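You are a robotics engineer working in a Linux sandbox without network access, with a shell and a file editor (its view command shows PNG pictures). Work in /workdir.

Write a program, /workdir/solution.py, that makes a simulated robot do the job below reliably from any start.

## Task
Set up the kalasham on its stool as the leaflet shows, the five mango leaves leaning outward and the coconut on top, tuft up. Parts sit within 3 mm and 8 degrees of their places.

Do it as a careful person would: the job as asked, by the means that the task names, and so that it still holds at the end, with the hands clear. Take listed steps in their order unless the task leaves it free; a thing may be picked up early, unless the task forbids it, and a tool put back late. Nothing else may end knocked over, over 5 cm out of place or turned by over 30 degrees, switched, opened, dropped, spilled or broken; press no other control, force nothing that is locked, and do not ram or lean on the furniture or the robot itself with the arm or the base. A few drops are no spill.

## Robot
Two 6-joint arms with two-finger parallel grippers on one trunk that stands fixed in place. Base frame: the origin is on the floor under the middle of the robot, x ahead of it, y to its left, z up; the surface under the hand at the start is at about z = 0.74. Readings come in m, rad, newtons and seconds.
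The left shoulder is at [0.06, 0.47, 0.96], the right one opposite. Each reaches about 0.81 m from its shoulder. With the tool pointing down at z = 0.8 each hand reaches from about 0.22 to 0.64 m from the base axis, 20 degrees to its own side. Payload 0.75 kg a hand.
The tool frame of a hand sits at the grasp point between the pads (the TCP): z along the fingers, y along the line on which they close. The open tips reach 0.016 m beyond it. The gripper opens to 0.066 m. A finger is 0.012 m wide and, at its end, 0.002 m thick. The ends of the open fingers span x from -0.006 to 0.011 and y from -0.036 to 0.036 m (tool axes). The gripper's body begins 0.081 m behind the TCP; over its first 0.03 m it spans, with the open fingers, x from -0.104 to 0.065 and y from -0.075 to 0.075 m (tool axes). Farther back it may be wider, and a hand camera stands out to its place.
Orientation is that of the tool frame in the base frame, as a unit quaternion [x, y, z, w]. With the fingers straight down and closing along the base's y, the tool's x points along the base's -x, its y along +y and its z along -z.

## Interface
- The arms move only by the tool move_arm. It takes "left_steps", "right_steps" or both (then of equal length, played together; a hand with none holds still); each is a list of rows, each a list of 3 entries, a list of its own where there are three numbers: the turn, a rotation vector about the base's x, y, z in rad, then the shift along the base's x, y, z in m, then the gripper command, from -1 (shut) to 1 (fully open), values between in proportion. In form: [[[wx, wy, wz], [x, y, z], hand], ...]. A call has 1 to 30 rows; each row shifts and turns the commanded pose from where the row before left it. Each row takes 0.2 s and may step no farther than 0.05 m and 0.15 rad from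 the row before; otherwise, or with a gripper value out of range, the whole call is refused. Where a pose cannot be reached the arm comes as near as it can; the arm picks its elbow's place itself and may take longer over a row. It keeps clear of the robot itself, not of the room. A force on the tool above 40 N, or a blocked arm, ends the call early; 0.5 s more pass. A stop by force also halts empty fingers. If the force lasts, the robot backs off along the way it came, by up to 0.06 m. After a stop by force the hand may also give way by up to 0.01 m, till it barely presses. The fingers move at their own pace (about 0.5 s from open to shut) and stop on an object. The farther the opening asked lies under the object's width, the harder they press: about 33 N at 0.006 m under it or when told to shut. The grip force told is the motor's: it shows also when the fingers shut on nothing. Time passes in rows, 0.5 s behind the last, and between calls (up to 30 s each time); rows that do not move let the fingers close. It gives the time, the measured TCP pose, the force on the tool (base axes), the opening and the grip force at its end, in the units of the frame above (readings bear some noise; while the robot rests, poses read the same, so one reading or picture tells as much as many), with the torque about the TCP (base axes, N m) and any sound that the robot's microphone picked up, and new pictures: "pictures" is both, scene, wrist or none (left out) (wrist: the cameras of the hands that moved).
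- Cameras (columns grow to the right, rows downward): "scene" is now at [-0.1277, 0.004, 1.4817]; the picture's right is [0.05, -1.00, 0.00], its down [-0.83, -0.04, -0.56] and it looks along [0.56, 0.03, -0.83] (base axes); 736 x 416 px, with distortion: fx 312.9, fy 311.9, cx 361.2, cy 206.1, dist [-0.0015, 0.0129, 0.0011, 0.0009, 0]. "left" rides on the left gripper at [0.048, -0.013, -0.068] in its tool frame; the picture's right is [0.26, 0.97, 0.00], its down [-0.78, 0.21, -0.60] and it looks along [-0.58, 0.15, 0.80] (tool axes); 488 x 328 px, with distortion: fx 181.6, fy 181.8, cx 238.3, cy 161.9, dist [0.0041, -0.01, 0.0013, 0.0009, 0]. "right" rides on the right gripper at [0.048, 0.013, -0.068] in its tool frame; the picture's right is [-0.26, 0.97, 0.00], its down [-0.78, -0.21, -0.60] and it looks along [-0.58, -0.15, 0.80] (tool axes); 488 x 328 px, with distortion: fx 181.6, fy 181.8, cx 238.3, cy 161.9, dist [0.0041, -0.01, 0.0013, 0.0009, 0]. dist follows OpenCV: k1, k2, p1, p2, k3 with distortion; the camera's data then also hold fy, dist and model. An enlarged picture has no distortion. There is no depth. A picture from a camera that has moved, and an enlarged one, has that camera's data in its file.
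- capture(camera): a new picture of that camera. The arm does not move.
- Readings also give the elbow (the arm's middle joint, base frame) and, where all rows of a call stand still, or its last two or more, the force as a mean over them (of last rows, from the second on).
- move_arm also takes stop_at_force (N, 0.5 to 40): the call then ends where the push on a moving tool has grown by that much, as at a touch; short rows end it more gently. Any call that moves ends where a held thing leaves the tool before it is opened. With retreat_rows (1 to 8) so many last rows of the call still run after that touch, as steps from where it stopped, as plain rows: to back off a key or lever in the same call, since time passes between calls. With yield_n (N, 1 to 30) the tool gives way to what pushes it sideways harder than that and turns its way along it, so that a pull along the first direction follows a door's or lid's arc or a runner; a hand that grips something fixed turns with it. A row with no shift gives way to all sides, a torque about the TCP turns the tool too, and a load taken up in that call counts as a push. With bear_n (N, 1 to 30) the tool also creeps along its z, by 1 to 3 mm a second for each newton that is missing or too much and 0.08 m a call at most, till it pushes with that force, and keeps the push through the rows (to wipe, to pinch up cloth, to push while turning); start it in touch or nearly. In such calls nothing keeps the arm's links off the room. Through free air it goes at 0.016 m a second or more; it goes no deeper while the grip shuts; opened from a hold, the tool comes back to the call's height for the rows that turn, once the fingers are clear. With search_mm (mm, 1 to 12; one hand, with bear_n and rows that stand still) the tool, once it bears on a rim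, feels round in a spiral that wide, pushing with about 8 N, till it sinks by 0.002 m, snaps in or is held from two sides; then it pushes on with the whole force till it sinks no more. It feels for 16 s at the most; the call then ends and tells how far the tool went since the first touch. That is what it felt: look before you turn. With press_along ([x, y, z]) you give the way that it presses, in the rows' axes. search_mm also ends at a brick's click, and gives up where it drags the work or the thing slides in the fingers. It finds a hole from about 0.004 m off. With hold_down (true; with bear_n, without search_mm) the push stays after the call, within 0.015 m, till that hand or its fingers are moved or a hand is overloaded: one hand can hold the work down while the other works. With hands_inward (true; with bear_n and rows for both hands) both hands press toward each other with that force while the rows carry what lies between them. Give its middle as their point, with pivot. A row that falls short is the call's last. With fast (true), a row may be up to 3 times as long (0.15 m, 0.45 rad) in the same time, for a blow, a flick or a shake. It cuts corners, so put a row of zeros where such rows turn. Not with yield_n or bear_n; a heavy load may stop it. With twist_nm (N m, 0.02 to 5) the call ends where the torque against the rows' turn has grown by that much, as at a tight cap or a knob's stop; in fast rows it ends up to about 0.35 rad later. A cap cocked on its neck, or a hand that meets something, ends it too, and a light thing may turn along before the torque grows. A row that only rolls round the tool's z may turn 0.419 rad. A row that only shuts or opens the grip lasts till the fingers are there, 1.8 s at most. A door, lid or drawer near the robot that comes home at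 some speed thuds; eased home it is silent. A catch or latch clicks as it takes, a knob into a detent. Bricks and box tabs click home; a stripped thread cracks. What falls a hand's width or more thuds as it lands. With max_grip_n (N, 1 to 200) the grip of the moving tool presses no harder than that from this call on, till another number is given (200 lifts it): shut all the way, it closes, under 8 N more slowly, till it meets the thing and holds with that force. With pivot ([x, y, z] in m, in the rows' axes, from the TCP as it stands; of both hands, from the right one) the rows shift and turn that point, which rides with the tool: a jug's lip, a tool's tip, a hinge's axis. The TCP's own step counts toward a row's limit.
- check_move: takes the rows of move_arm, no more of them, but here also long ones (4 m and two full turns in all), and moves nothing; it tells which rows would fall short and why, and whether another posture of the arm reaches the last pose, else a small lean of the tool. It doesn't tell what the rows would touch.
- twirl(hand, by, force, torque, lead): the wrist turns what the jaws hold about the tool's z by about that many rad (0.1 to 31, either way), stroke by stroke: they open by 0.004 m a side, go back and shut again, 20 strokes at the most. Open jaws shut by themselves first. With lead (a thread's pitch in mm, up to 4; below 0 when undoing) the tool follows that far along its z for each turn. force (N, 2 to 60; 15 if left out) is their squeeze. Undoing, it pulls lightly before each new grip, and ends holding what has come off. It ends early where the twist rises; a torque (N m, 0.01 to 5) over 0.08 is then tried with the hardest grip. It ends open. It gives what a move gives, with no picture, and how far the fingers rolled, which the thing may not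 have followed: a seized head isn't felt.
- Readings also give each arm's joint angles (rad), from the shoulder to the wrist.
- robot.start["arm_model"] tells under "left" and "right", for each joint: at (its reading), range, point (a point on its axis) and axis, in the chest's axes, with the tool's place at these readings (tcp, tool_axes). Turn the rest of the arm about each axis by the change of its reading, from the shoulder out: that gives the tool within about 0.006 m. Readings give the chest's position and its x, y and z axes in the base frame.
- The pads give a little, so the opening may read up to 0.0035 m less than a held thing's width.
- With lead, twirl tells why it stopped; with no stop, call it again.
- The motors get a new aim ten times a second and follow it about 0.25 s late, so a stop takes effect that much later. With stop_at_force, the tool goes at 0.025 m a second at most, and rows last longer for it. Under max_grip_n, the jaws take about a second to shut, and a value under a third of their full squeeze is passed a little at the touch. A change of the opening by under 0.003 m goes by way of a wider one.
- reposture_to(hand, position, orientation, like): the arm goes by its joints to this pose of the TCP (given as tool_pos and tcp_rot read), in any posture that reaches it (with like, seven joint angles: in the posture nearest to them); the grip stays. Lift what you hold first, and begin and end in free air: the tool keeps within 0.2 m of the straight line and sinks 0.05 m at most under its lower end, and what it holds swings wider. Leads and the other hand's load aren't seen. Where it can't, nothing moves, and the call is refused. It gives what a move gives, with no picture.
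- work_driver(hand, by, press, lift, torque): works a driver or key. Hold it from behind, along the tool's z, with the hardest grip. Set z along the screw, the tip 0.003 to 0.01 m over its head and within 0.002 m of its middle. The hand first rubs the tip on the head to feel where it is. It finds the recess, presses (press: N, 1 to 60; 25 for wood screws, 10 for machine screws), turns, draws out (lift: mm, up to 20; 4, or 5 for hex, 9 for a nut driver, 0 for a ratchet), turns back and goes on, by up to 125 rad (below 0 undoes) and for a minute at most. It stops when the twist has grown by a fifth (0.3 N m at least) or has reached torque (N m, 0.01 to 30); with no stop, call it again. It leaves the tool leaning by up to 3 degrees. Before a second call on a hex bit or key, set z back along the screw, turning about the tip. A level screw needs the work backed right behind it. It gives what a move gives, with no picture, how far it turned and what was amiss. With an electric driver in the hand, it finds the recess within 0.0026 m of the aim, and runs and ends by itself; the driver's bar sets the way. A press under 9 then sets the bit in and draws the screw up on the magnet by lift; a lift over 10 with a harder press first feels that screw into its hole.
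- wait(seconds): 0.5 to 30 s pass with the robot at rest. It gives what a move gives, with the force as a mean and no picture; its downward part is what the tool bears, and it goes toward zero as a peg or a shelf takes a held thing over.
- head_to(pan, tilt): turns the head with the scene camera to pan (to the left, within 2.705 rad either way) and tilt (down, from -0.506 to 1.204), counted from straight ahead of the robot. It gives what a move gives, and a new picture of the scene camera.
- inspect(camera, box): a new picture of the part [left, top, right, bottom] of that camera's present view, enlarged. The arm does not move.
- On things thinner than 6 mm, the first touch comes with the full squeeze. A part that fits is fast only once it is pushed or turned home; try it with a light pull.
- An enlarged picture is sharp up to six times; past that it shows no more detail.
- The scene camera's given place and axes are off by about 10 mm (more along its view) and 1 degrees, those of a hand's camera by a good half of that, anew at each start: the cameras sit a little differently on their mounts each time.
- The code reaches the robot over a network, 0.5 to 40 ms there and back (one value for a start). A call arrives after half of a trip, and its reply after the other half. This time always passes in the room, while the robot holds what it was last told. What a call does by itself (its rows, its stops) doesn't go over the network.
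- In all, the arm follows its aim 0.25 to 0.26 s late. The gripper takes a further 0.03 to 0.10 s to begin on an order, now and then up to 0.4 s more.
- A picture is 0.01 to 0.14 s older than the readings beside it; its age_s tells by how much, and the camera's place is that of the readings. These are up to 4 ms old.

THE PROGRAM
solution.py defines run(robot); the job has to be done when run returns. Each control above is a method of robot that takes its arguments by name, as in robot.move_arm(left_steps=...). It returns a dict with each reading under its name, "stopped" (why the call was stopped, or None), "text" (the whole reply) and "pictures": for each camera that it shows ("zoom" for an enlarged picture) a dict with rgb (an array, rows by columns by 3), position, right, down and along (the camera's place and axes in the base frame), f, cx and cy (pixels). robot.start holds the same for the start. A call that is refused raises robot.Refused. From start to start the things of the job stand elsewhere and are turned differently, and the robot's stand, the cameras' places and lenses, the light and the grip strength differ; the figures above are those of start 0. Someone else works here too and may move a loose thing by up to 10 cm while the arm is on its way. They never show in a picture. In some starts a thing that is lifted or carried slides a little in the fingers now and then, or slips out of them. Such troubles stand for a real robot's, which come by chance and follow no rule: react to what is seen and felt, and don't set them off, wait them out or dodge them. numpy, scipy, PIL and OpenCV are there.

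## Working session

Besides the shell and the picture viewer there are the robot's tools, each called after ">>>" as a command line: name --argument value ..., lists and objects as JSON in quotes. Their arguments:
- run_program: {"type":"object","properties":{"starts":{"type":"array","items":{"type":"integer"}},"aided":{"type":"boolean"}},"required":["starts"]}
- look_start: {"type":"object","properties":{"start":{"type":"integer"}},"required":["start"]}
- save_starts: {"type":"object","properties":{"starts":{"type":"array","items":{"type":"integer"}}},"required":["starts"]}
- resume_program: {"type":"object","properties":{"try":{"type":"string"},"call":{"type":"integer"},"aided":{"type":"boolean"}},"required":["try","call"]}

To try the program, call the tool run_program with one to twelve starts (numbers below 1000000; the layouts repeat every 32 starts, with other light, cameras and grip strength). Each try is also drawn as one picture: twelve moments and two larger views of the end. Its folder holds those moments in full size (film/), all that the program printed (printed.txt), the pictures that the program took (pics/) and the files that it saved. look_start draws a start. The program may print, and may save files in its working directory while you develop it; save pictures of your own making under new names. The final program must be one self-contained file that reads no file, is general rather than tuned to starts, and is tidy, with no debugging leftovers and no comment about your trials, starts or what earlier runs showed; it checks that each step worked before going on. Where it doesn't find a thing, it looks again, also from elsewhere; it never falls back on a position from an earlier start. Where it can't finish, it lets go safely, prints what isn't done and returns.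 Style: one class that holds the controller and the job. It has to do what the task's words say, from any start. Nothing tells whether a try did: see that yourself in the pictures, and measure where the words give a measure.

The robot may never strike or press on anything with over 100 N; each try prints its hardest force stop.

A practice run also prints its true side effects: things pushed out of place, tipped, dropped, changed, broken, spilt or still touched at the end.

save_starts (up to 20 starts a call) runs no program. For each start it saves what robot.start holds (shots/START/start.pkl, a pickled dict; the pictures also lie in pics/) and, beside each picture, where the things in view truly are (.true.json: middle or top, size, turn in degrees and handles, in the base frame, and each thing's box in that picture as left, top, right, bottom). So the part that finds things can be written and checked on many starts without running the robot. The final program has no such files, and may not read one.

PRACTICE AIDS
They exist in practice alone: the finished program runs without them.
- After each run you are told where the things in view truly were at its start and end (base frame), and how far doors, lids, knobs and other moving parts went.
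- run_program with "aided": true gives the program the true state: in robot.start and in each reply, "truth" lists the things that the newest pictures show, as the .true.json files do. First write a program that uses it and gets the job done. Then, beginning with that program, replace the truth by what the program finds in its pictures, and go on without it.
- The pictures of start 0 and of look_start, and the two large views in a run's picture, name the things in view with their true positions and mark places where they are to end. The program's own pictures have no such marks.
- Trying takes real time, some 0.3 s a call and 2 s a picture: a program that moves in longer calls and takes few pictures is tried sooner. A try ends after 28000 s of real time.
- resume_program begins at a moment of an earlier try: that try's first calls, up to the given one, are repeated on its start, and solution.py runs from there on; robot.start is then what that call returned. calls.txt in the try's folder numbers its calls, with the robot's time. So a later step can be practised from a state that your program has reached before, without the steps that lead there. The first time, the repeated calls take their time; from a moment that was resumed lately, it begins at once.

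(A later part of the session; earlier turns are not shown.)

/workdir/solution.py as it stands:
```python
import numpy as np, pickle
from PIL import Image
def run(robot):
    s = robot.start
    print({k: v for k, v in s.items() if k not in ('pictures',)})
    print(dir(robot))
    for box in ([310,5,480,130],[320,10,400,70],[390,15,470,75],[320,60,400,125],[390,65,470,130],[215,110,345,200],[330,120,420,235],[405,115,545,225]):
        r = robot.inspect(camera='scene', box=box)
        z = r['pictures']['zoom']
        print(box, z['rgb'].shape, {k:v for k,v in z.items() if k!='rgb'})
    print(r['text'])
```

View /tmp/g0.png

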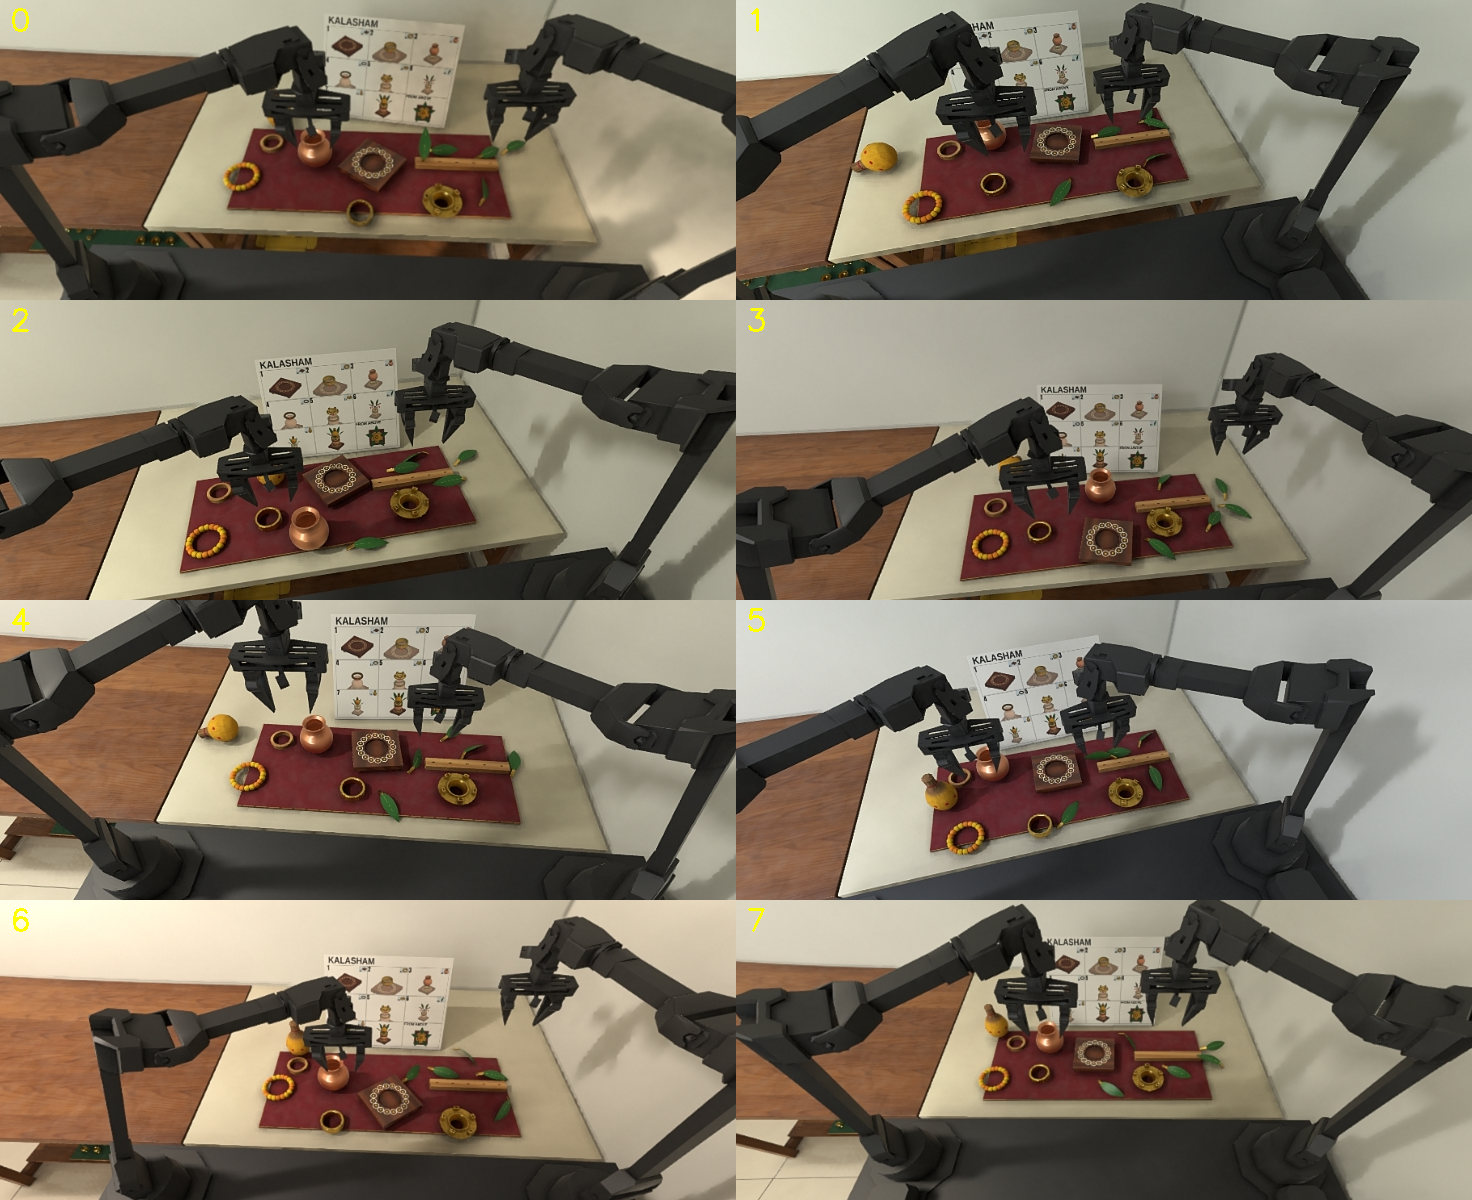

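View /tmp/g1.png

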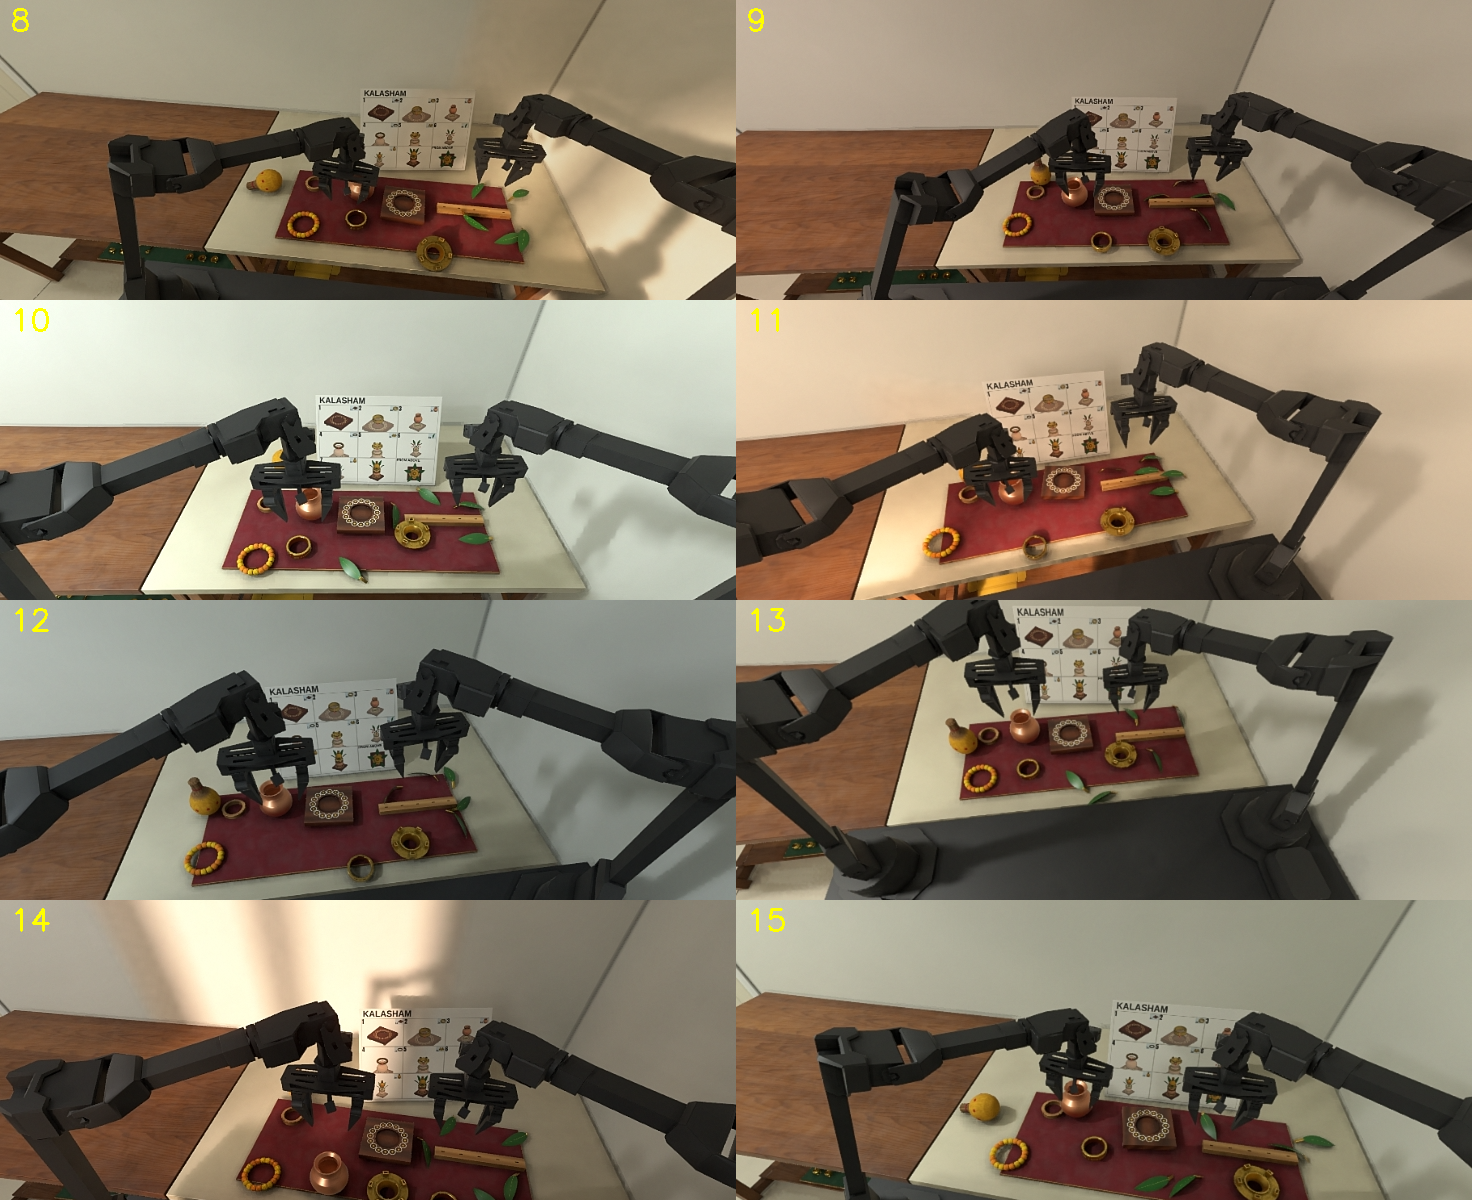

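```bash
cd /workdir && cat > /tmp/m.py <<'EOF'
import pickle, numpy as np, json, glob
from collections import defaultdict
D=defaultdict(list)
for s in range(32):
    th={}
    for cam in ('scene','left','right'):
        for t in json.load(open(f'shots/{s}/pics/000_{cam}.true.json'))['things']:
            th[(t['name'],tuple(t['centre']))]=t
    st=pickle.load(open(f'shots/{s}/start.pkl','rb'))
    for t in th.values():
        D[t['name']].append((s,t))
    if s<32: print(s, len(th), st['chest position'], st['head pan, tilt'], st['pictures']['scene']['position'], st['left_tool_pos'], st['right_tool_pos'])
for n,l in D.items():
    print(n,len(l), set(tuple(t['size']) for s,t in l))
    if 'leaf' in n and 'collar' not in n: continue
    print('  ', '; '.join(f"{s}:{t['centre'][0]:.2f},{t['centre'][1]:.2f},{t['centre'][2]:.3f} y{t['yaw']:.0f} t{t['tilt']}" for s,t in l))
EOF
python3 /tmp/m.py
```

```text
0 12 [0.0001, -0.0, 0.96] [0.051, 0.979] [-0.1277  0.004   1.4817] [0.3335, 0.1171, 1.024] [0.3745, -0.2947, 1.0179]
1 12 [-0.0, -0.0002, 0.96] [-0.197, 1.016] [-0.1319 -0.015   1.4788] [0.2781, 0.0811, 1.0634] [0.3714, -0.1899, 1.0047]
2 12 [-0.0, -0.0001, 0.9601] [-0.159, 0.916] [-0.1243 -0.0133  1.4868] [0.3382, 0.1021, 0.9724] [0.4052, -0.2385, 1.0182]
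3 12 [-0.0, 0.0001, 0.96] [-0.11, 0.843] [-0.1189 -0.0097  1.4932] [0.286, 0.0404, 1.0414] [0.4379, -0.3965, 1.038]
4 13 [-0.0001, 0.0, 0.96] [0.08, 1.031] [-0.1318  0.0059  1.4777] [0.3144, 0.1637, 1.0983] [0.3939, -0.1343, 0.9723]
5 12 [0.0001, -0.0001, 0.9599] [-0.246, 1.007] [-0.1321 -0.0189  1.4794] [0.3266, 0.1359, 1.0113] [0.325, -0.1378, 1.015]
6 13 [-0.0002, -0.0, 0.9601] [0.033, 0.958] [-0.1261  0.0027  1.4834] [0.3445, 0.0749, 0.9721] [0.4538, -0.3632, 1.0377]
7 12 [0.0, 0.0, 0.9599] [-0.002, 1.063] [-1.3400e-01 -2.0000e-04  1.4753e+00] [0.2686, 0.1101, 1.0838] [0.316, -0.1588, 1.0752]
8 12 [-0.0, 0.0, 0.9599] [0.112, 0.881] [-0.1213  0.0095  1.4898] [0.3406, 0.0935, 0.9727] [0.4254, -0.2789, 1.0019]
9 12 [-0.0, 0.0001, 0.9601] [-0.012, 0.88] [-1.207e-01 -1.100e-03  1.490e+00] [0.3501, 0.0382, 1.0079] [0.3925, -0.2945, 1.0223]
10 12 [0.0001, -0.0001, 0.9598] [-0.007, 0.817] [-1.1680e-01 -6.0000e-04  1.4955e+00] [0.2712, 0.1027, 1.0597] [0.3377, -0.2459, 1.0217]
11 12 [-0.0001, 0.0, 0.9598] [-0.232, 0.918] [-0.1255 -0.0192  1.4867] [0.344, 0.0785, 0.972] [0.4083, -0.2552, 1.0394]
12 12 [-0.0004, 0.0002, 0.9599] [-0.124, 0.88] [-0.1214 -0.0107  1.4899] [0.2754, 0.0908, 1.077] [0.3009, -0.1852, 1.0799]
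13 13 [0.0001, -0.0001, 0.9599] [-0.126, 1.11] [-0.1384 -0.0087  1.4719] [0.3329, 0.1198, 1.044] [0.3851, -0.1587, 0.9726]
14 12 [-0.0001, 0.0, 0.9601] [0.15, 0.791] [-0.1164  0.0136  1.4978] [0.2629, 0.1217, 1.0724] [0.3308, -0.1217, 1.0303]
15 13 [-0.0001, 0.0, 0.96] [0.195, 0.817] [-0.1185  0.0175  1.4954] [0.3832, 0.1647, 0.9728] [0.328, -0.1298, 1.0239]
16 12 [0.0001, -0.0, 0.96] [0.115, 0.871] [-0.1208  0.01    1.4908] [0.3351, 0.1127, 1.0267] [0.319, -0.1524, 1.0557]
17 12 [-0.0001, 0.0001, 0.9599] [-0.297, 0.922] [-0.1272 -0.0244  1.4863] [0.344, 0.081, 1.0054] [0.4137, -0.2546, 1.0189]
18 12 [-0.0002, -0.0, 0.96] [0.068, 0.777] [-0.1147  0.0063  1.4992] [0.3464, 0.0659, 0.9919] [0.3543, -0.222, 1.0518]
19 12 [0.0, 0.0001, 0.9601] [-0.113, 0.97] [-0.1276 -0.009   1.4824] [0.2697, 0.1069, 1.0775] [0.3174, -0.155, 1.0365]
20 12 [-0.0002, -0.0, 0.9599] [0.265, 1.038] [-0.1347  0.0196  1.4772] [0.2826, 0.0631, 1.059] [0.3705, -0.1922, 1.0012]
21 12 [-0.0001, 0.0, 0.9601] [-0.103, 0.866] [-0.1203 -0.009   1.4911] [0.3217, 0.1474, 1.0498] [0.3305, -0.1231, 1.0459]
22 12 [0.0001, 0.0, 0.9599] [0.063, 0.859] [-0.1195  0.0055  1.4918] [0.345, 0.0756, 1.0272] [0.4132, -0.3068, 1.0053]
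23 12 [0.0, -0.0002, 0.9599] [-0.136, 1.018] [-0.1311 -0.0103  1.4787] [0.2669, 0.1126, 1.0759] [0.2997, -0.1885, 1.0823]
24 12 [-0.0001, -0.0, 0.9599] [-0.22, 0.82] [-0.1192 -0.0197  1.4951] [0.2779, 0.0813, 1.048] [0.3505, -0.228, 1.0408]
25 12 [-0.0001, 0.0002, 0.9601] [0.087, 1.005] [-0.13    0.0068  1.4796] [0.3321, 0.12, 1.0107] [0.3791, -0.2706, 1.0528]
26 12 [-0.0001, -0.0002, 0.9601] [-0.04, 0.85] [-0.119  -0.0036  1.4925] [0.3438, 0.0802, 0.9932] [0.3793, -0.277, 1.0649]
27 12 [-0.0001, 0.0001, 0.9601] [0.04, 0.761] [-0.1138  0.0038  1.5006] [0.3261, 0.1367, 1.0193] [0.3329, -0.1174, 1.0461]
28 13 [-0.0, 0.0001, 0.9597] [-0.211, 1.049] [-0.1346 -0.0155  1.4763] [0.3423, 0.089, 0.9975] [0.327, -0.1327, 1.023]
29 13 [0.0, -0.0, 0.96] [-0.049, 0.923] [-0.1237 -0.0042  1.4863] [0.3386, 0.1014, 0.9729] [0.3077, -0.1749, 1.0797]
30 13 [-0.0001, 0.0, 0.9599] [0.052, 1.004] [-0.1295  0.0041  1.4798] [0.3793, 0.1751, 0.9729] [0.3605, -0.2105, 1.044]
31 12 [-0.0001, 0.0001, 0.9598] [-0.197, 1.009] [-0.1314 -0.0152  1.4793] [0.2749, 0.0909, 1.0504] [0.325, -0.1383, 1.0081]
kalasham stool 32 {(0.144, 0.144, 0.03)}
   0:0.50,-0.02,0.764 y-34 t0; 1:0.54,-0.03,0.764 y76 t0; 2:0.55,-0.04,0.764 y117 t0; 3:0.38,-0.09,0.764 y-12 t0; 4:0.50,0.00,0.764 y-173 t0; 5:0.48,-0.03,0.764 y-91 t0; 6:0.39,-0.06,0.764 y-145 t0; 7:0.47,0.01,0.764 y88 t0; 8:0.51,-0.08,0.764 y-93 t0; 9:0.53,-0.06,0.764 y-91 t0; 10:0.52,-0.01,0.764 y-91 t0; 11:0.56,-0.07,0.764 y-12 t0; 12:0.50,0.00,0.764 y85 t0; 13:0.49,0.01,0.764 y92 t0; 14:0.47,0.03,0.764 y-92 t0; 15:0.50,-0.01,0.764 y9 t0; 16:0.56,-0.03,0.764 y167 t0; 17:0.49,-0.04,0.764 y-5 t0; 18:0.57,-0.08,0.764 y118 t0; 19:0.43,-0.03,0.764 y-13 t0; 20:0.54,0.03,0.764 y-159 t0; 21:0.35,0.00,0.764 y-160 t0; 22:0.38,-0.09,0.764 y114 t0; 23:0.47,-0.05,0.764 y-165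 t0; 24:0.48,-0.04,0.764 y-8 t0; 25:0.34,-0.01,0.764 y85 t0; 26:0.53,-0.06,0.764 y-90 t0; 27:0.47,-0.00,0.764 y94 t0; 28:0.53,0.01,0.764 y80 t0; 29:0.53,-0.04,0.764 y-79 t0; 30:0.58,-0.02,0.764 y-88 t0; 31:0.48,-0.01,0.764 y80 t0
brass pot ring 32 {(0.07, 0.07, 0.022)}
   0:0.33,0.01,0.759 y84 t13; 1:0.42,0.17,0.760 y-80 t0; 2:0.45,0.16,0.760 y-173 t0; 3:0.44,0.10,0.760 y-50 t0; 4:0.36,0.06,0.760 y-148 t0; 5:0.30,0.05,0.760 y1 t0; 6:0.31,0.11,0.760 y71 t0; 7:0.39,0.20,0.760 y-50 t0; 8:0.43,0.08,0.760 y-157 t0; 9:0.35,-0.01,0.760 y119 t0; 10:0.40,0.18,0.760 y-95 t0; 11:0.33,0.06,0.757 y126 t11; 12:0.28,-0.06,0.757 y71 t11; 13:0.37,0.16,0.760 y163 t0; 14:0.29,-0.13,0.760 y67 t0; 15:0.41,0.13,0.760 y-68 t0; 16:0.32,-0.06,0.757 y83 t10; 17:0.33,-0.10,0.760 y31 t16; 18:0.32,0.04,0.757 y-14 t10; 19:0.34,0.17,0.760 y-1 t0; 20:0.32,0.15,0.757 y-178 t10; 21:0.30,0.16,0.760 y-179 t0; 22:0.62,-0.08,0.760 y46 t0; 23:0.32,-0.01,0.757 y-170 t10; 24:0.62,-0.05,0.760 y-177 t0; 25:0.30,0.15,0.760 y-122 t0; 26:0.32,-0.12,0.757 y157 t10; 27:0.40,0.13,0.760 y-72 t0; 28:0.39,0.08,0.760 y104 t0; 29:0.31,0.16,0.760 y104 t0; 30:0.33,0.16,0.757 y58 t12; 31:0.33,0.01,0.759 y24 t14
kalasham pot 32 {(0.1, 0.1, 0.099)}
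   0:0.53,0.15,0.798 y9 t0; 1:0.59,0.17,0.798 y38 t0; 2:0.37,0.05,0.798 y-86 t0; 3:0.58,-0.09,0.798 y23 t0; 4:0.52,0.18,0.798 y-96 t0; 5:0.53,0.17,0.798 y-75 t0; 6:0.47,0.12,0.798 y89 t0; 7:0.52,0.18,0.798 y-90 t0; 8:0.55,0.08,0.798 y88 t0; 9:0.54,0.09,0.798 y-163 t0; 10:0.54,0.15,0.798 y-128 t0; 11:0.54,0.10,0.798 y-110 t0; 12:0.52,0.17,0.798 y-90 t0; 13:0.52,0.17,0.798 y-90 t0; 14:0.32,0.16,0.798 y-109 t0; 15:0.55,0.21,0.798 y-130 t0; 16:0.56,0.19,0.798 y-178 t0; 17:0.60,0.14,0.798 y72 t0; 18:0.57,0.12,0.798 y-90 t0; 19:0.52,0.13,0.798 y94 t0; 20:0.59,0.38,0.793 y-137 t53; 21:0.52,0.21,0.798 y65 t0; 22:0.60,0.08,0.798 y98 t0; 23:0.58,0.12,0.798 y-90 t0; 24:0.58,0.13,0.798 y-81 t0; 25:0.51,0.11,0.798 y-1 t0; 26:0.57,0.14,0.798 y98 t0; 27:0.52,0.17,0.798 y-90 t0; 28:0.52,0.17,0.798 y-90 t0; 29:0.56,0.17,0.798 y-3 t0; 30:0.52,0.15,0.798 y1 t0; 31:0.55,0.22,0.798 y-49 t0
marigold ring 32 {(0.11, 0.11, 0.022)}
   0:0.45,0.36,0.757 y4 t0; 1:0.39,0.36,0.757 y117 t0; 2:0.41,0.32,0.757 y-31 t0; 3:0.42,0.24,0.757 y-102 t0; 4:0.39,0.37,0.757 y-60 t0; 5:0.31,0.26,0.757 y-90 t0; 6:0.44,0.30,0.757 y-169 t0; 7:0.37,0.36,0.757 y142 t0; 8:0.40,0.25,0.757 y-4 t0; 9:0.43,0.29,0.757 y-111 t0; 10:0.37,0.29,0.757 y-6 t0; 11:0.41,0.33,0.757 y16 t0; 12:0.36,0.36,0.757 y-62 t0; 13:0.36,0.32,0.757 y-6 t0; 14:0.32,0.35,0.757 y-40 t0; 15:0.35,0.35,0.757 y122 t0; 16:0.38,0.20,0.757 y-128 t0; 17:0.43,0.18,0.757 y178 t0; 18:0.38,0.30,0.757 y-143 t0; 19:0.38,0.28,0.757 y-90 t0; 20:0.41,0.29,0.757 y146 t0; 21:0.42,0.38,0.757 y-36 t0; 22:0.38,0.28,0.757 y-113 t1; 23:0.42,0.28,0.757 y133 t0; 24:0.36,0.30,0.757 y51 t0; 25:0.32,0.32,0.757 y30 t0; 26:0.39,0.12,0.757 y-56 t0; 27:0.33,0.35,0.757 y18 t0; 28:0.31,0.33,0.757 y17 t0; 29:0.31,0.34,0.757 y-100 t0; 30:0.36,0.33,0.757 y-115 t0; 31:0.36,0.28,0.757 y-3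 t0
brass leaf collar 32 {(0.105, 0.105, 0.033)}
   0:0.38,-0.21,0.765 y-7 t0; 1:0.35,-0.23,0.765 y27 t0; 2:0.43,-0.23,0.765 y94 t0; 3:0.44,-0.27,0.765 y98 t0; 4:0.38,-0.23,0.765 y-124 t0; 5:0.35,-0.22,0.765 y-5 t0; 6:0.32,-0.27,0.765 y-88 t0; 7:0.37,-0.17,0.765 y-90 t0; 8:0.33,-0.17,0.763 y101 t21; 9:0.34,-0.22,0.765 y-161 t0; 10:0.45,-0.16,0.766 y-91 t1; 11:0.36,-0.21,0.765 y87 t0; 12:0.33,-0.21,0.765 y-62 t0; 13:0.39,-0.15,0.765 y-17 t0; 14:0.31,0.01,0.765 y-150 t0; 15:0.37,-0.29,0.765 y-63 t0; 16:0.40,-0.21,0.765 y-58 t0; 17:0.38,-0.35,0.765 y40 t0; 18:0.34,-0.17,0.765 y99 t0; 19:0.35,-0.23,0.765 y153 t0; 20:0.39,-0.28,0.765 y5 t0; 21:0.35,-0.18,0.765 y-92 t0; 22:0.39,-0.36,0.765 y167 t0; 23:0.42,-0.23,0.765 y-90 t0; 24:0.42,-0.22,0.765 y-52 t0; 25:0.28,-0.17,0.763 y-97 t20; 26:0.35,-0.25,0.765 y-118 t0; 27:0.29,0.12,0.765 y-178 t0; 28:0.36,-0.07,0.765 y-11 t0; 29:0.32,-0.10,0.765 y22 t0; 30:0.33,-0.13,0.763 y91 t19; 31:0.34,-0.23,0.765 y-101 t0
enamel mango leaf 160 {(0.066, 0.034, 0.092)}
turmeric coconut 32 {(0.083, 0.083, 0.136)}
   0:0.69,0.29,0.808 y-59 t0; 1:0.57,0.51,0.774 y8 t109; 2:0.60,0.15,0.817 y-49 t0; 3:0.74,0.20,0.773 y74 t108; 4:0.55,0.51,0.773 y-160 t108; 5:0.45,0.32,0.817 y-154 t0; 6:0.61,0.25,0.817 y73 t0; 7:0.59,0.39,0.817 y-22 t0; 8:0.55,0.43,0.773 y172 t108; 9:0.65,0.23,0.817 y-12 t0; 10:0.80,0.28,0.773 y85 t108; 11:0.65,0.23,0.817 y145 t0; 12:0.55,0.38,0.817 y-111 t0; 13:0.49,0.37,0.817 y-116 t0; 14:0.64,0.33,0.808 y-106 t0; 15:0.48,0.50,0.773 y126 t108; 16:0.37,0.35,0.817 y67 t0; 17:0.60,0.30,0.817 y124 t0; 18:0.62,0.32,0.817 y-1 t0; 19:0.54,0.30,0.820 y-90 t0; 20:0.38,0.03,0.817 y96 t0; 21:0.59,0.50,0.774 y45 t109; 22:0.58,0.28,0.817 y14 t0; 23:0.62,0.47,0.773 y-17 t108; 24:0.58,0.33,0.817 y165 t0; 25:0.73,0.32,0.774 y40 t109; 26:0.55,0.42,0.773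 y11 t108; 27:0.73,0.27,0.773 y135 t108; 28:0.48,0.36,0.817 y138 t0; 29:0.60,0.28,0.817 y-2 t0; 30:0.66,0.36,0.817 y-63 t0; 31:0.60,0.36,0.817 y-159 t0
red felt board 32 {(0.78, 0.32, 0.026)}
   0:0.50,-0.01,0.753 y-90 t0; 1:0.50,-0.01,0.753 y-90 t0; 2:0.50,-0.00,0.753 y-89 t0; 3:0.49,-0.07,0.753 y-88 t0; 4:0.45,-0.01,0.753 y-90 t0; 5:0.45,-0.03,0.753 y-91 t0; 6:0.45,-0.06,0.753 y-90 t0; 7:0.45,0.00,0.753 y-90 t0; 8:0.50,-0.06,0.753 y-90 t0; 9:0.50,-0.06,0.753 y-91 t0; 10:0.49,-0.00,0.753 y-91 t0; 11:0.50,-0.06,0.753 y-90 t0; 12:0.45,-0.01,0.753 y-90 t0; 13:0.45,-0.01,0.753 y-90 t0; 14:0.44,0.03,0.753 y-92 t0; 15:0.45,-0.03,0.753 y-89 t0; 16:0.49,-0.01,0.753 y-91 t0; 17:0.49,-0.08,0.753 y-93 t0; 18:0.50,-0.06,0.753 y-90 t0; 19:0.45,-0.01,0.753 y-90 t0; 20:0.49,-0.06,0.753 y-91 t0; 21:0.44,-0.00,0.753 y-92 t0; 22:0.50,-0.09,0.753 y-91 t0; 23:0.51,-0.05,0.753 y-90 t0; 24:0.49,-0.06,0.753 y-90 t0; 25:0.45,-0.01,0.753 y-90 t0; 26:0.50,-0.06,0.753 y-90 t0; 27:0.45,-0.01,0.753 y-90 t0; 28:0.45,-0.01,0.753 y-90 t0; 29:0.45,-0.01,0.753 y-90 t0; 30:0.50,-0.01,0.753 y-90 t0; 31:0.50,-0.03,0.753 y-91 t0
kalasham leaflet 7 {(0.42, 0.193, 0.265)}
```

```bash
cd /workdir && cat > /tmp/m.py <<'EOF'
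import pickle, numpy as np, json, cv2
from PIL import Image
for blk in range(2,4):
    ims=[]
    for s in range(blk*8,blk*8+8):
        st=pickle.load(open(f'shots/{s}/start.pkl','rb'))
        im=st['pictures']['scene']['rgb']
        im=np.ascontiguousarray(im[40:330]).copy()
        cv2.putText(im,str(s),(10,30),0,1,(255,255,0),2)
        ims.append(im)
    g=np.vstack([np.hstack(ims[i:i+2]) for i in range(0,8,2)])
    Image.fromarray(g).save(f'/tmp/g{blk}.png')
for s in range(32):
    th={}
    for cam in ('scene','left','right'):
        for t in json.load(open(f'shots/{s}/pics/000_{cam}.true.json'))['things']:
            th[(t['name'],tuple(t['centre']))]=t
    print(s,' | '.join(f"{t['centre'][0]:.2f},{t['centre'][1]:.2f},{t['centre'][2]:.3f} y{t['yaw']:.0f} t{t['tilt']}" for t in th.values() if 'mango' in t['name']), [ (t['centre'],t['yaw']) for t in th.values() if 'leaflet' in t['name']])
EOF
python3 /tmp/m.py
```

```text
0 0.55,-0.17,0.797 y0 t2 | 0.43,-0.33,0.751 y30 t66 | 0.58,-0.23,0.751 y-39 t66 | 0.61,-0.47,0.741 y-56 t55 | 0.58,-0.38,0.746 y-20 t64 []
1 0.37,-0.02,0.747 y102 t64 | 0.57,-0.20,0.751 y-34 t66 | 0.42,-0.33,0.751 y-116 t66 | 0.57,-0.36,0.748 y-108 t57 | 0.63,-0.36,0.746 y-31 t61 []
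2 0.33,-0.09,0.741 y-90 t55 | 0.61,-0.29,0.751 y155 t66 | 0.60,-0.46,0.741 y-60 t55 | 0.58,-0.25,0.751 y-40 t66 | 0.51,-0.37,0.747 y60 t58 []
3 0.58,-0.52,0.741 y-5 t55 | 0.36,-0.24,0.746 y-125 t60 | 0.63,-0.33,0.746 y-73 t64 | 0.47,-0.52,0.741 y-126 t55 | 0.44,-0.44,0.746 y-40 t59 []
4 0.49,-0.12,0.751 y25 t66 | 0.32,-0.04,0.746 y-132 t60 | 0.53,-0.30,0.751 y-97 t66 | 0.61,-0.24,0.747 y-3 t65 | 0.50,-0.42,0.741 y-14 t55 [([0.761, -0.057, 0.873], -86.0)]
5 0.50,-0.18,0.767 y127 t95 | 0.33,-0.04,0.747 y-9 t58 | 0.53,-0.24,0.751 y-52 t66 | 0.57,-0.37,0.751 y-97 t66 | 0.39,-0.34,0.750 y-180 t55 []
6 0.53,-0.25,0.751 y-64 t66 | 0.52,-0.14,0.751 y6 t66 | 0.38,-0.41,0.751 y101 t66 | 0.52,-0.41,0.746 y-86 t59 | 0.61,-0.34,0.747 y179 t58 [([0.743, -0.047, 0.873], -91.0)]
7 0.41,-0.29,0.751 y-71 t66 | 0.34,-0.05,0.751 y-80 t66 | 0.45,-0.41,0.754 y70 t41 | 0.54,-0.45,0.742 y-28 t66 | 0.55,-0.12,0.751 y168 t66 []
8 0.43,-0.42,0.747 y80 t58 | 0.63,-0.36,0.747 y-178 t58 | 0.47,-0.32,0.767 y-79 t96 | 0.63,-0.51,0.741 y-56 t55 | 0.43,-0.46,0.746 y159 t50 []
9 0.55,-0.23,0.751 y144 t66 | 0.55,-0.41,0.748 y137 t61 | 0.54,-0.49,0.741 y-148 t55 | 0.44,-0.37,0.751 y160 t66 | 0.62,-0.36,0.751 y-125 t66 []
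10 0.34,0.02,0.747 y8 t58 | 0.44,-0.35,0.747 y58 t58 | 0.53,-0.11,0.751 y134 t66 | 0.57,-0.36,0.746 y-113 t61 | 0.62,-0.24,0.747 y-106 t58 []
11 0.51,-0.47,0.754 y87 t41 | 0.45,-0.41,0.746 y70 t51 | 0.62,-0.42,0.746 y-115 t62 | 0.58,-0.26,0.751 y-143 t66 | 0.55,-0.39,0.750 y80 t55 []
12 0.60,-0.33,0.747 y108 t72 | 0.39,-0.37,0.751 y149 t66 | 0.60,-0.42,0.741 y-2 t55 | 0.52,-0.20,0.761 y-173 t73 | 0.47,-0.41,0.747 y-7 t75 []
13 0.31,0.01,0.747 y0 t58 | 0.24,-0.07,0.742 y154 t66 | 0.58,-0.22,0.746 y44 t62 | 0.36,-0.26,0.751 y150 t66 | 0.55,-0.40,0.747 y138 t75 [([0.767, -0.049, 0.873], -97.0)]
14 0.55,-0.35,0.747 y89 t58 | 0.58,-0.15,0.747 y117 t58 | 0.46,-0.08,0.751 y151 t66 | 0.37,-0.32,0.751 y-157 t66 | 0.32,-0.25,0.751 y1 t66 []
15 0.56,-0.19,0.751 y-116 t66 | 0.34,-0.12,0.751 y177 t66 | 0.50,-0.40,0.747 y109 t58 | 0.34,-0.04,0.751 y76 t66 | 0.56,-0.48,0.741 y-86 t55 [([0.734, -0.069, 0.873], -88.0)]
16 0.39,-0.11,0.751 y81 t66 | 0.53,-0.27,0.753 y-1 t58 | 0.44,-0.31,0.751 y-157 t66 | 0.53,-0.36,0.753 y96 t60 | 0.58,-0.36,0.748 y-30 t61 []
17 0.61,-0.40,0.746 y-64 t64 | 0.48,-0.20,0.751 y-150 t66 | 0.49,-0.40,0.756 y-142 t50 | 0.60,-0.30,0.751 y3 t66 | 0.34,-0.22,0.747 y-4 t58 []
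18 0.65,-0.27,0.747 y105 t72 | 0.59,-0.44,0.746 y89 t50 | 0.37,-0.28,0.746 y144 t62 | 0.46,-0.40,0.751 y21 t66 | 0.63,-0.36,0.751 y-163 t66 []
19 0.53,-0.15,0.751 y-36 t66 | 0.58,-0.21,0.746 y58 t63 | 0.44,-0.39,0.755 y-78 t76 | 0.54,-0.30,0.751 y-127 t66 | 0.37,-0.33,0.751 y154 t66 []
20 0.36,-0.12,0.746 y-154 t61 | 0.41,-0.36,0.751 y-44 t66 | 0.53,-0.33,0.751 y-131 t66 | 0.64,-0.35,0.747 y-84 t58 | 0.55,-0.18,0.751 y109 t66 []
21 0.51,-0.04,0.751 y9 t66 | 0.47,-0.47,0.741 y-45 t55 | 0.50,0.04,0.751 y-18 t66 | 0.51,-0.10,0.751 y97 t66 | 0.39,-0.25,0.751 y104 t66 []
22 0.55,-0.22,0.751 y147 t66 | 0.59,-0.20,0.751 y-27 t66 | 0.57,-0.46,0.746 y49 t50 | 0.44,-0.48,0.751 y-139 t66 | 0.55,-0.30,0.762 y166 t74 []
23 0.44,-0.34,0.751 y159 t66 | 0.61,0.02,0.751 y-139 t66 | 0.60,-0.21,0.751 y46 t66 | 0.45,-0.44,0.747 y152 t75 | 0.54,-0.50,0.741 y-174 t55 []
24 0.47,-0.44,0.747 y-40 t67 | 0.57,-0.23,0.751 y-30 t66 | 0.57,-0.50,0.741 y-37 t55 | 0.61,-0.39,0.747 y155 t58 | 0.39,-0.34,0.751 y-154 t66 []
25 0.41,-0.16,0.762 y-129 t85 | 0.37,-0.37,0.746 y-70 t59 | 0.52,-0.03,0.751 y170 t66 | 0.56,-0.30,0.750 y6 t55 | 0.49,-0.40,0.747 y82 t58 []
26 0.43,-0.38,0.751 y29 t66 | 0.47,-0.50,0.741 y-154 t55 | 0.56,-0.49,0.741 y160 t55 | 0.63,-0.36,0.746 y134 t50 | 0.62,-0.40,0.747 y-160 t58 []
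27 0.32,0.01,0.748 y92 t64 | 0.33,-0.33,0.751 y-14 t66 | 0.61,-0.01,0.747 y-112 t75 | 0.30,-0.08,0.747 y-21 t58 | 0.54,-0.17,0.751 y-129 t66 []
28 0.50,-0.15,0.751 y-172 t66 | 0.36,-0.27,0.751 y-1 t66 | 0.52,-0.45,0.741 y-111 t55 | 0.39,-0.38,0.746 y-46 t64 | 0.58,-0.33,0.747 y-114 t58 [([0.731, -0.025, 0.873], -92.0)]
29 0.35,-0.31,0.751 y-3 t66 | 0.45,-0.39,0.747 y-53 t65 | 0.57,-0.46,0.741 y-78 t55 | 0.58,-0.26,0.747 y-173 t58 | 0.50,-0.37,0.797 y0 t2 [([0.737, 0.008, 0.873], -92.0)]
30 0.49,-0.43,0.746 y140 t50 | 0.38,-0.25,0.747 y36 t58 | 0.42,-0.04,0.751 y66 t66 | 0.63,-0.29,0.746 y31 t60 | 0.40,-0.31,0.751 y143 t66 [([0.778, 0.076, 0.873], -89.0)]
31 0.61,-0.30,0.747 y-152 t58 | 0.64,-0.08,0.747 y-179 t58 | 0.51,-0.51,0.741 y175 t55 | 0.43,-0.38,0.747 y121 t58 | 0.49,-0.35,0.751 y-45 t66 []
```

View /tmp/g2.png

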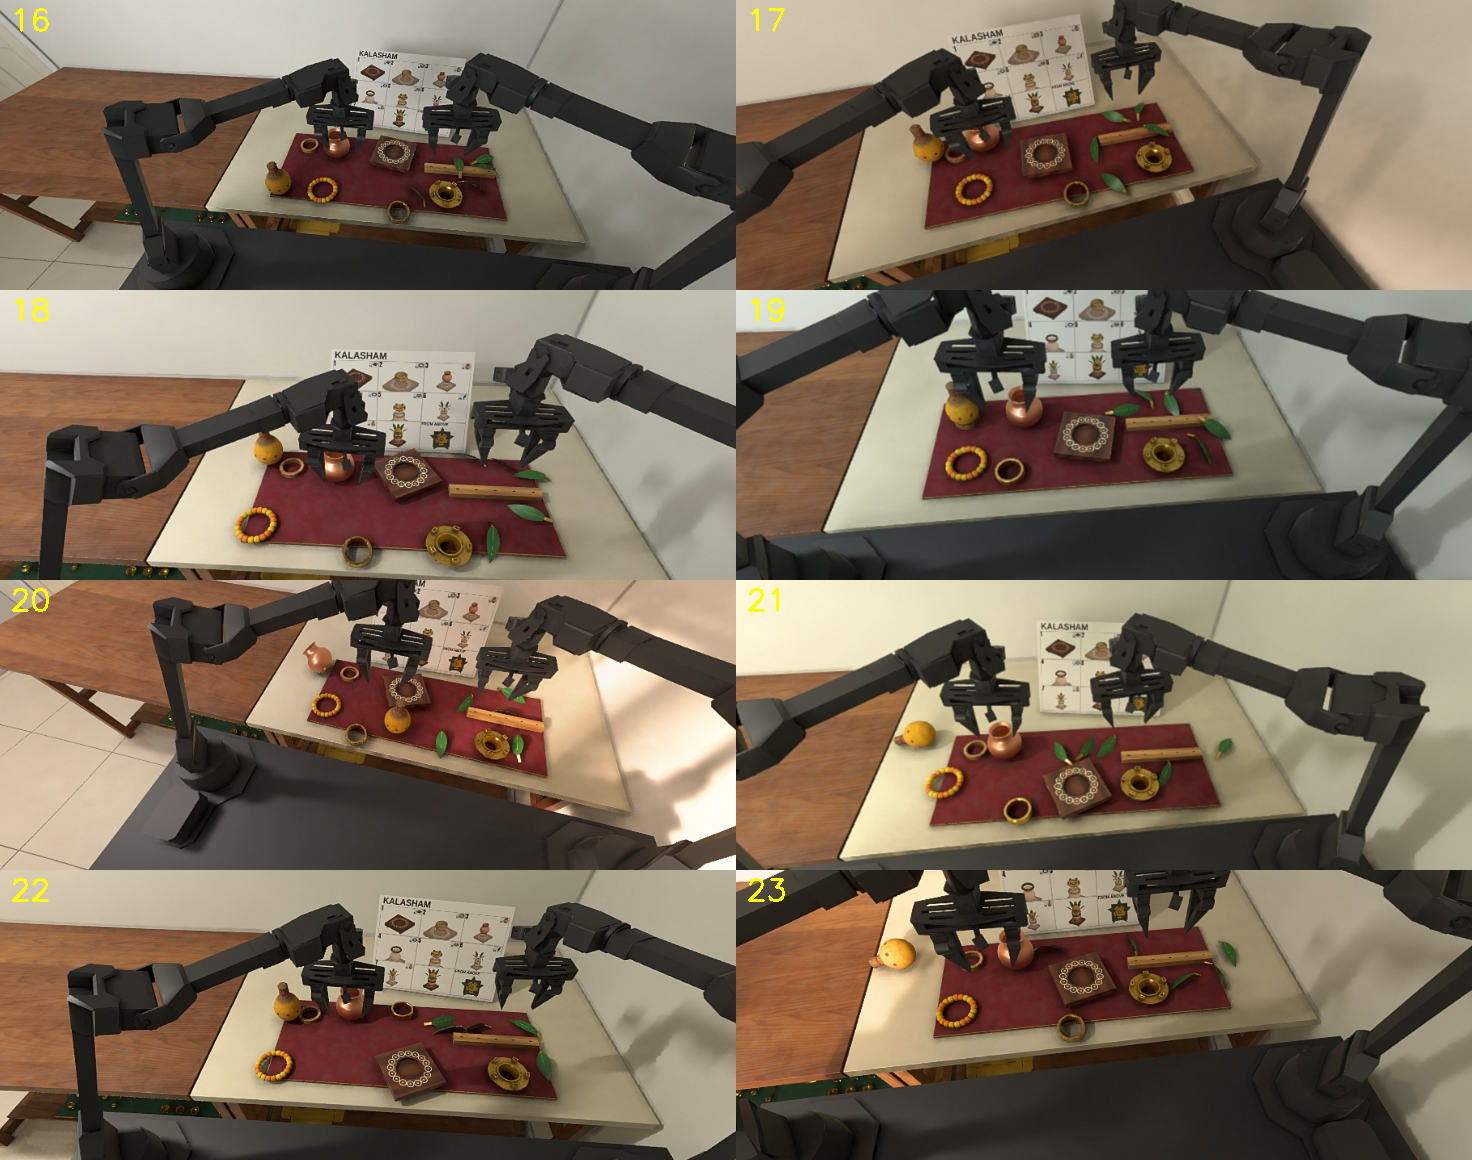

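View /tmp/g3.png

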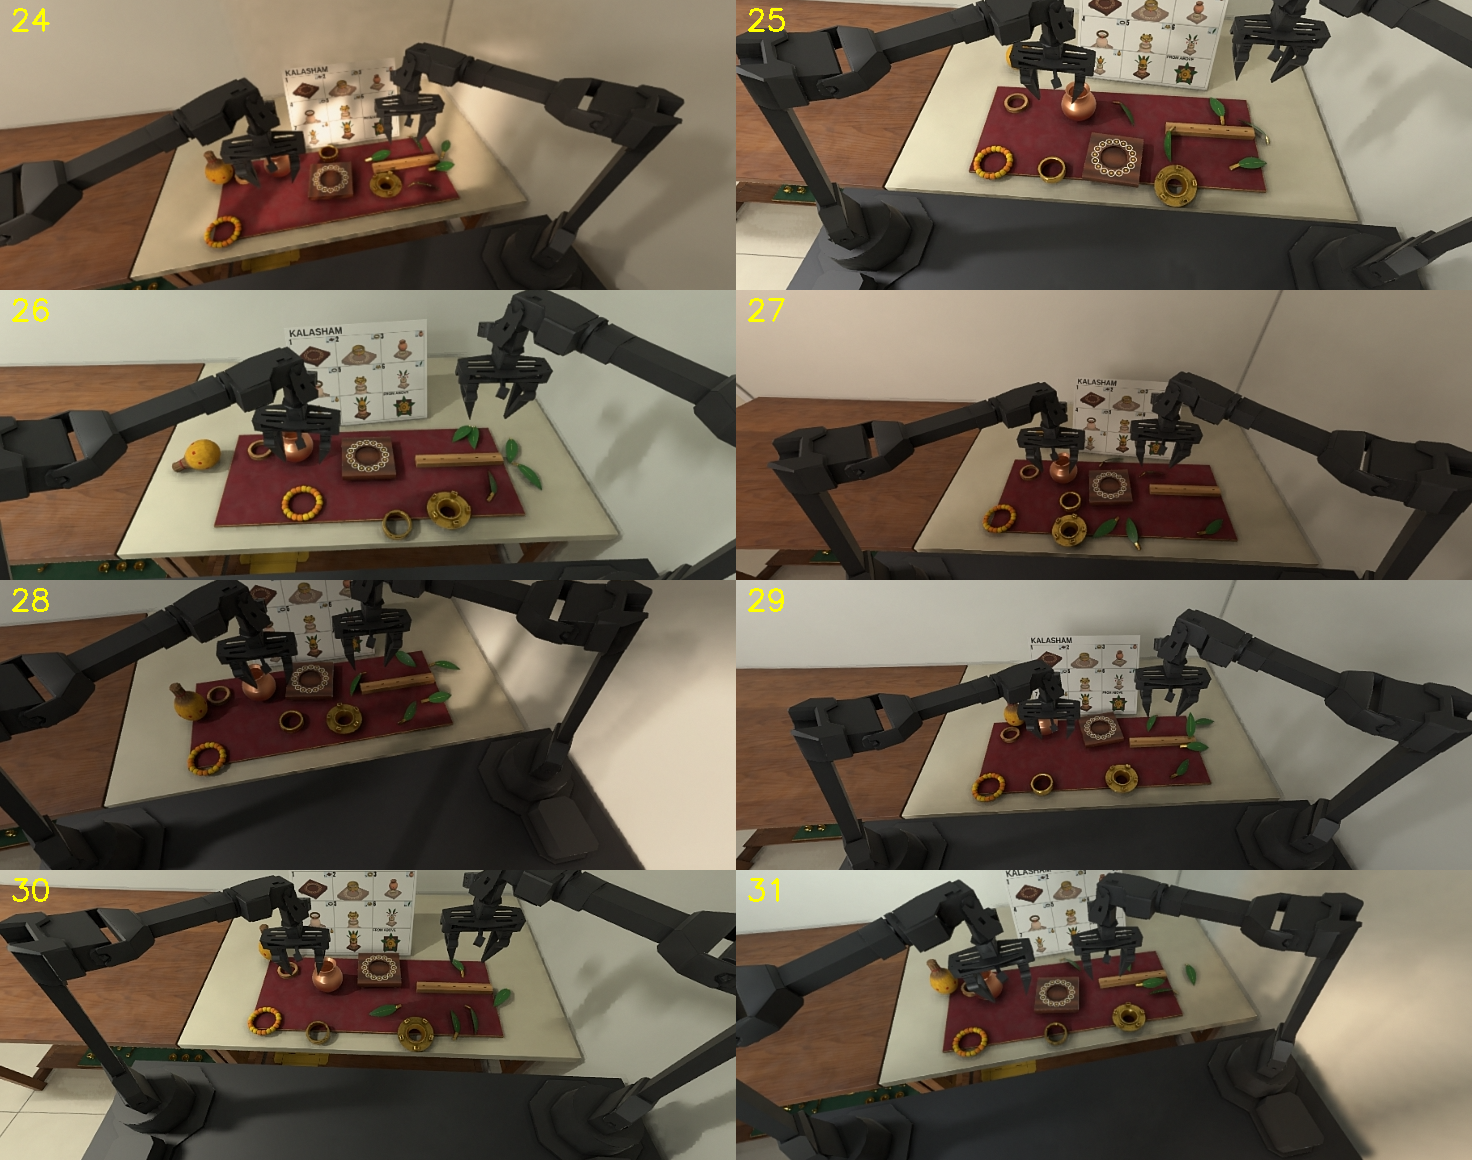

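```bash
mkdir -p /workdir/dev && cd /workdir && cat > dev/base.py <<'EOF'
import numpy as np, pickle, time, json
from scipy.spatial.transform import Rotation as Rot
import cv2
np.set_printoptions(precision=4, suppress=True, linewidth=160)

def unit(v):
    v=np.asarray(v,float); return v/np.linalg.norm(v)
def rot(v): return Rot.from_rotvec(np.asarray(v,float)).as_matrix()
def rvec(R): return Rot.from_matrix(R).as_rotvec()
SH={'left':np.array([0.06,0.47,0.96]),'right':np.array([0.06,-0.47,0.96])}
def tool_R(z, xhint):
    z=unit(z); x=unit(np.asarray(xhint,float)-z*np.dot(xhint,z)); return np.column_stack([x,np.cross(z,x),z])
def radial_R(h,p,lean,roll=0.0):
    d=np.array(p,float)-SH[h]; d[2]=0; d=unit(d)
    z=d*np.sin(lean)+np.array([0,0,-1.])*np.cos(lean)
    x=-d*np.cos(lean)+np.array([0,0,-1.])*np.sin(lean)
    return tool_R(z,x)@rot([0,0,roll])
CAMP={'left':np.array([0.048,-0.013,-0.068]),'right':np.array([0.048,0.013,-0.068])}
class Dev:
    def __init__(s,robot):
        s.r=robot; s.last=robot.start; s.grip={'left':1.0,'right':1.0}; s.log=[]; s.n=0
        s.cmd={h:s.pose(h) for h in SH}
    def pose(s,h):
        return np.array(s.last[h+'_tool_pos']),Rot.from_quat(s.last[h+'_tcp_rot']).as_matrix()
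    def call(s,name,**kw):
        r=getattr(s.r,name)(**kw)
        if 'left_tool_pos' in r: s.last=r
        s.log.append((name,kw,{k:v for k,v in r.items()}, {k:v for k,v in s.last.items() if k!='pictures'}))
        return r
    def go(s,h,p,R=None,grip=None,step=0.03,turn=0.12,**kw):
        p0,R0=s.cmd[h]; p=np.array(p,float)
        if R is None: R=R0
        if grip is not None: s.grip[h]=grip
        w=rvec(R@R0.T); d=p-p0
        n=max(1,int(np.ceil(max(np.linalg.norm(d)/step,np.linalg.norm(w)/turn))))
        rows=[[list(map(float,w/n)),list(map(float,d/n)),float(s.grip[h])]]*n
        for i in range(0,n,30):
            r=s.call('move_arm',**{h+'_steps':rows[i:i+30]},**kw)
            if r['stopped']: print('STOPPED',r['stopped']); break
        s.cmd[h]=(p,R)
        pm,Rm=s.pose(h)
        print(h,'cmd',p,'err mm',(pm-p)*1000,'deg',np.degrees(rvec(Rm@R.T)),'F',r[h+'_contact_force'],'w',r[h+'_grip_width'],'t',r['clock'])
        return r
    def zoom_at(s,cam,pic,P,half):
        v=np.array(P)-pic['position']; u=pic['f']*v@pic['right']/(v@pic['along'])+pic['cx']; w=pic['f']*v@pic['down']/(v@pic['along'])+pic['cy']
        H,W=pic['rgb'].shape[:2]; hh=half*H/W
        u=np.clip(u,half,W-half); w=np.clip(w,hh,H-hh)
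        return s.call('inspect',camera=cam,box=[int(u-half),int(w-hh),int(u+half),int(w+hh)])
    def save(s,name='log.pkl'):
        pickle.dump((s.r.start,s.log),open(name,'wb'))
def truth(r,name):
    return [t for t in r['truth'] if name in t['name']]
EOF
cat > dev/e1.py <<'EOF'
def run(robot):
    import os, sys
    print(os.getcwd(), os.path.exists('/workdir/dev/base.py'))
    d=Dev(robot)
    t0=time.time()
    col=np.array(truth(robot.start,'collar')[0]['centre'])
    h='right'
    # look at the collar from several sides
    for lean,roll,dist in ((-0.5,0,0.07),(0,0,0.05),(0.4,0,0.06),(0.0,1.2,0.05)):
        R=radial_R(h,col,lean,roll)
        along=R@unit(-CAMP[h])
        p=col+np.array([0,0,0.012])-along*dist
        r=d.go(h,p,R,pictures='wrist')
        print(r['text'] if lean==-0.5 else '')
        pic=r['pictures'][h]
        d.zoom_at(h,pic,col,100)
        print(time.time()-t0)
    for lf in truth(robot.start,'mango')[1:2]:
      c=np.array(lf['centre'])
      for lean,roll,dist in ((-0.5,0,0.06),(0.3,0,0.06),(0,1.4,0.05),(0,-1.4,0.05)):
        R=radial_R(h,c,lean,roll)
        along=R@unit(-CAMP[h])
        p=c+np.array([0,0,0.012])-along*dist
        r=d.go(h,p,R,pictures='wrist')
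        pic=r['pictures'][h]
        d.zoom_at(h,pic,c,100)
    print(time.time()-t0)
    d.save()
EOF
cat dev/base.py dev/e1.py > solution.py
```

```text
(no output)
```

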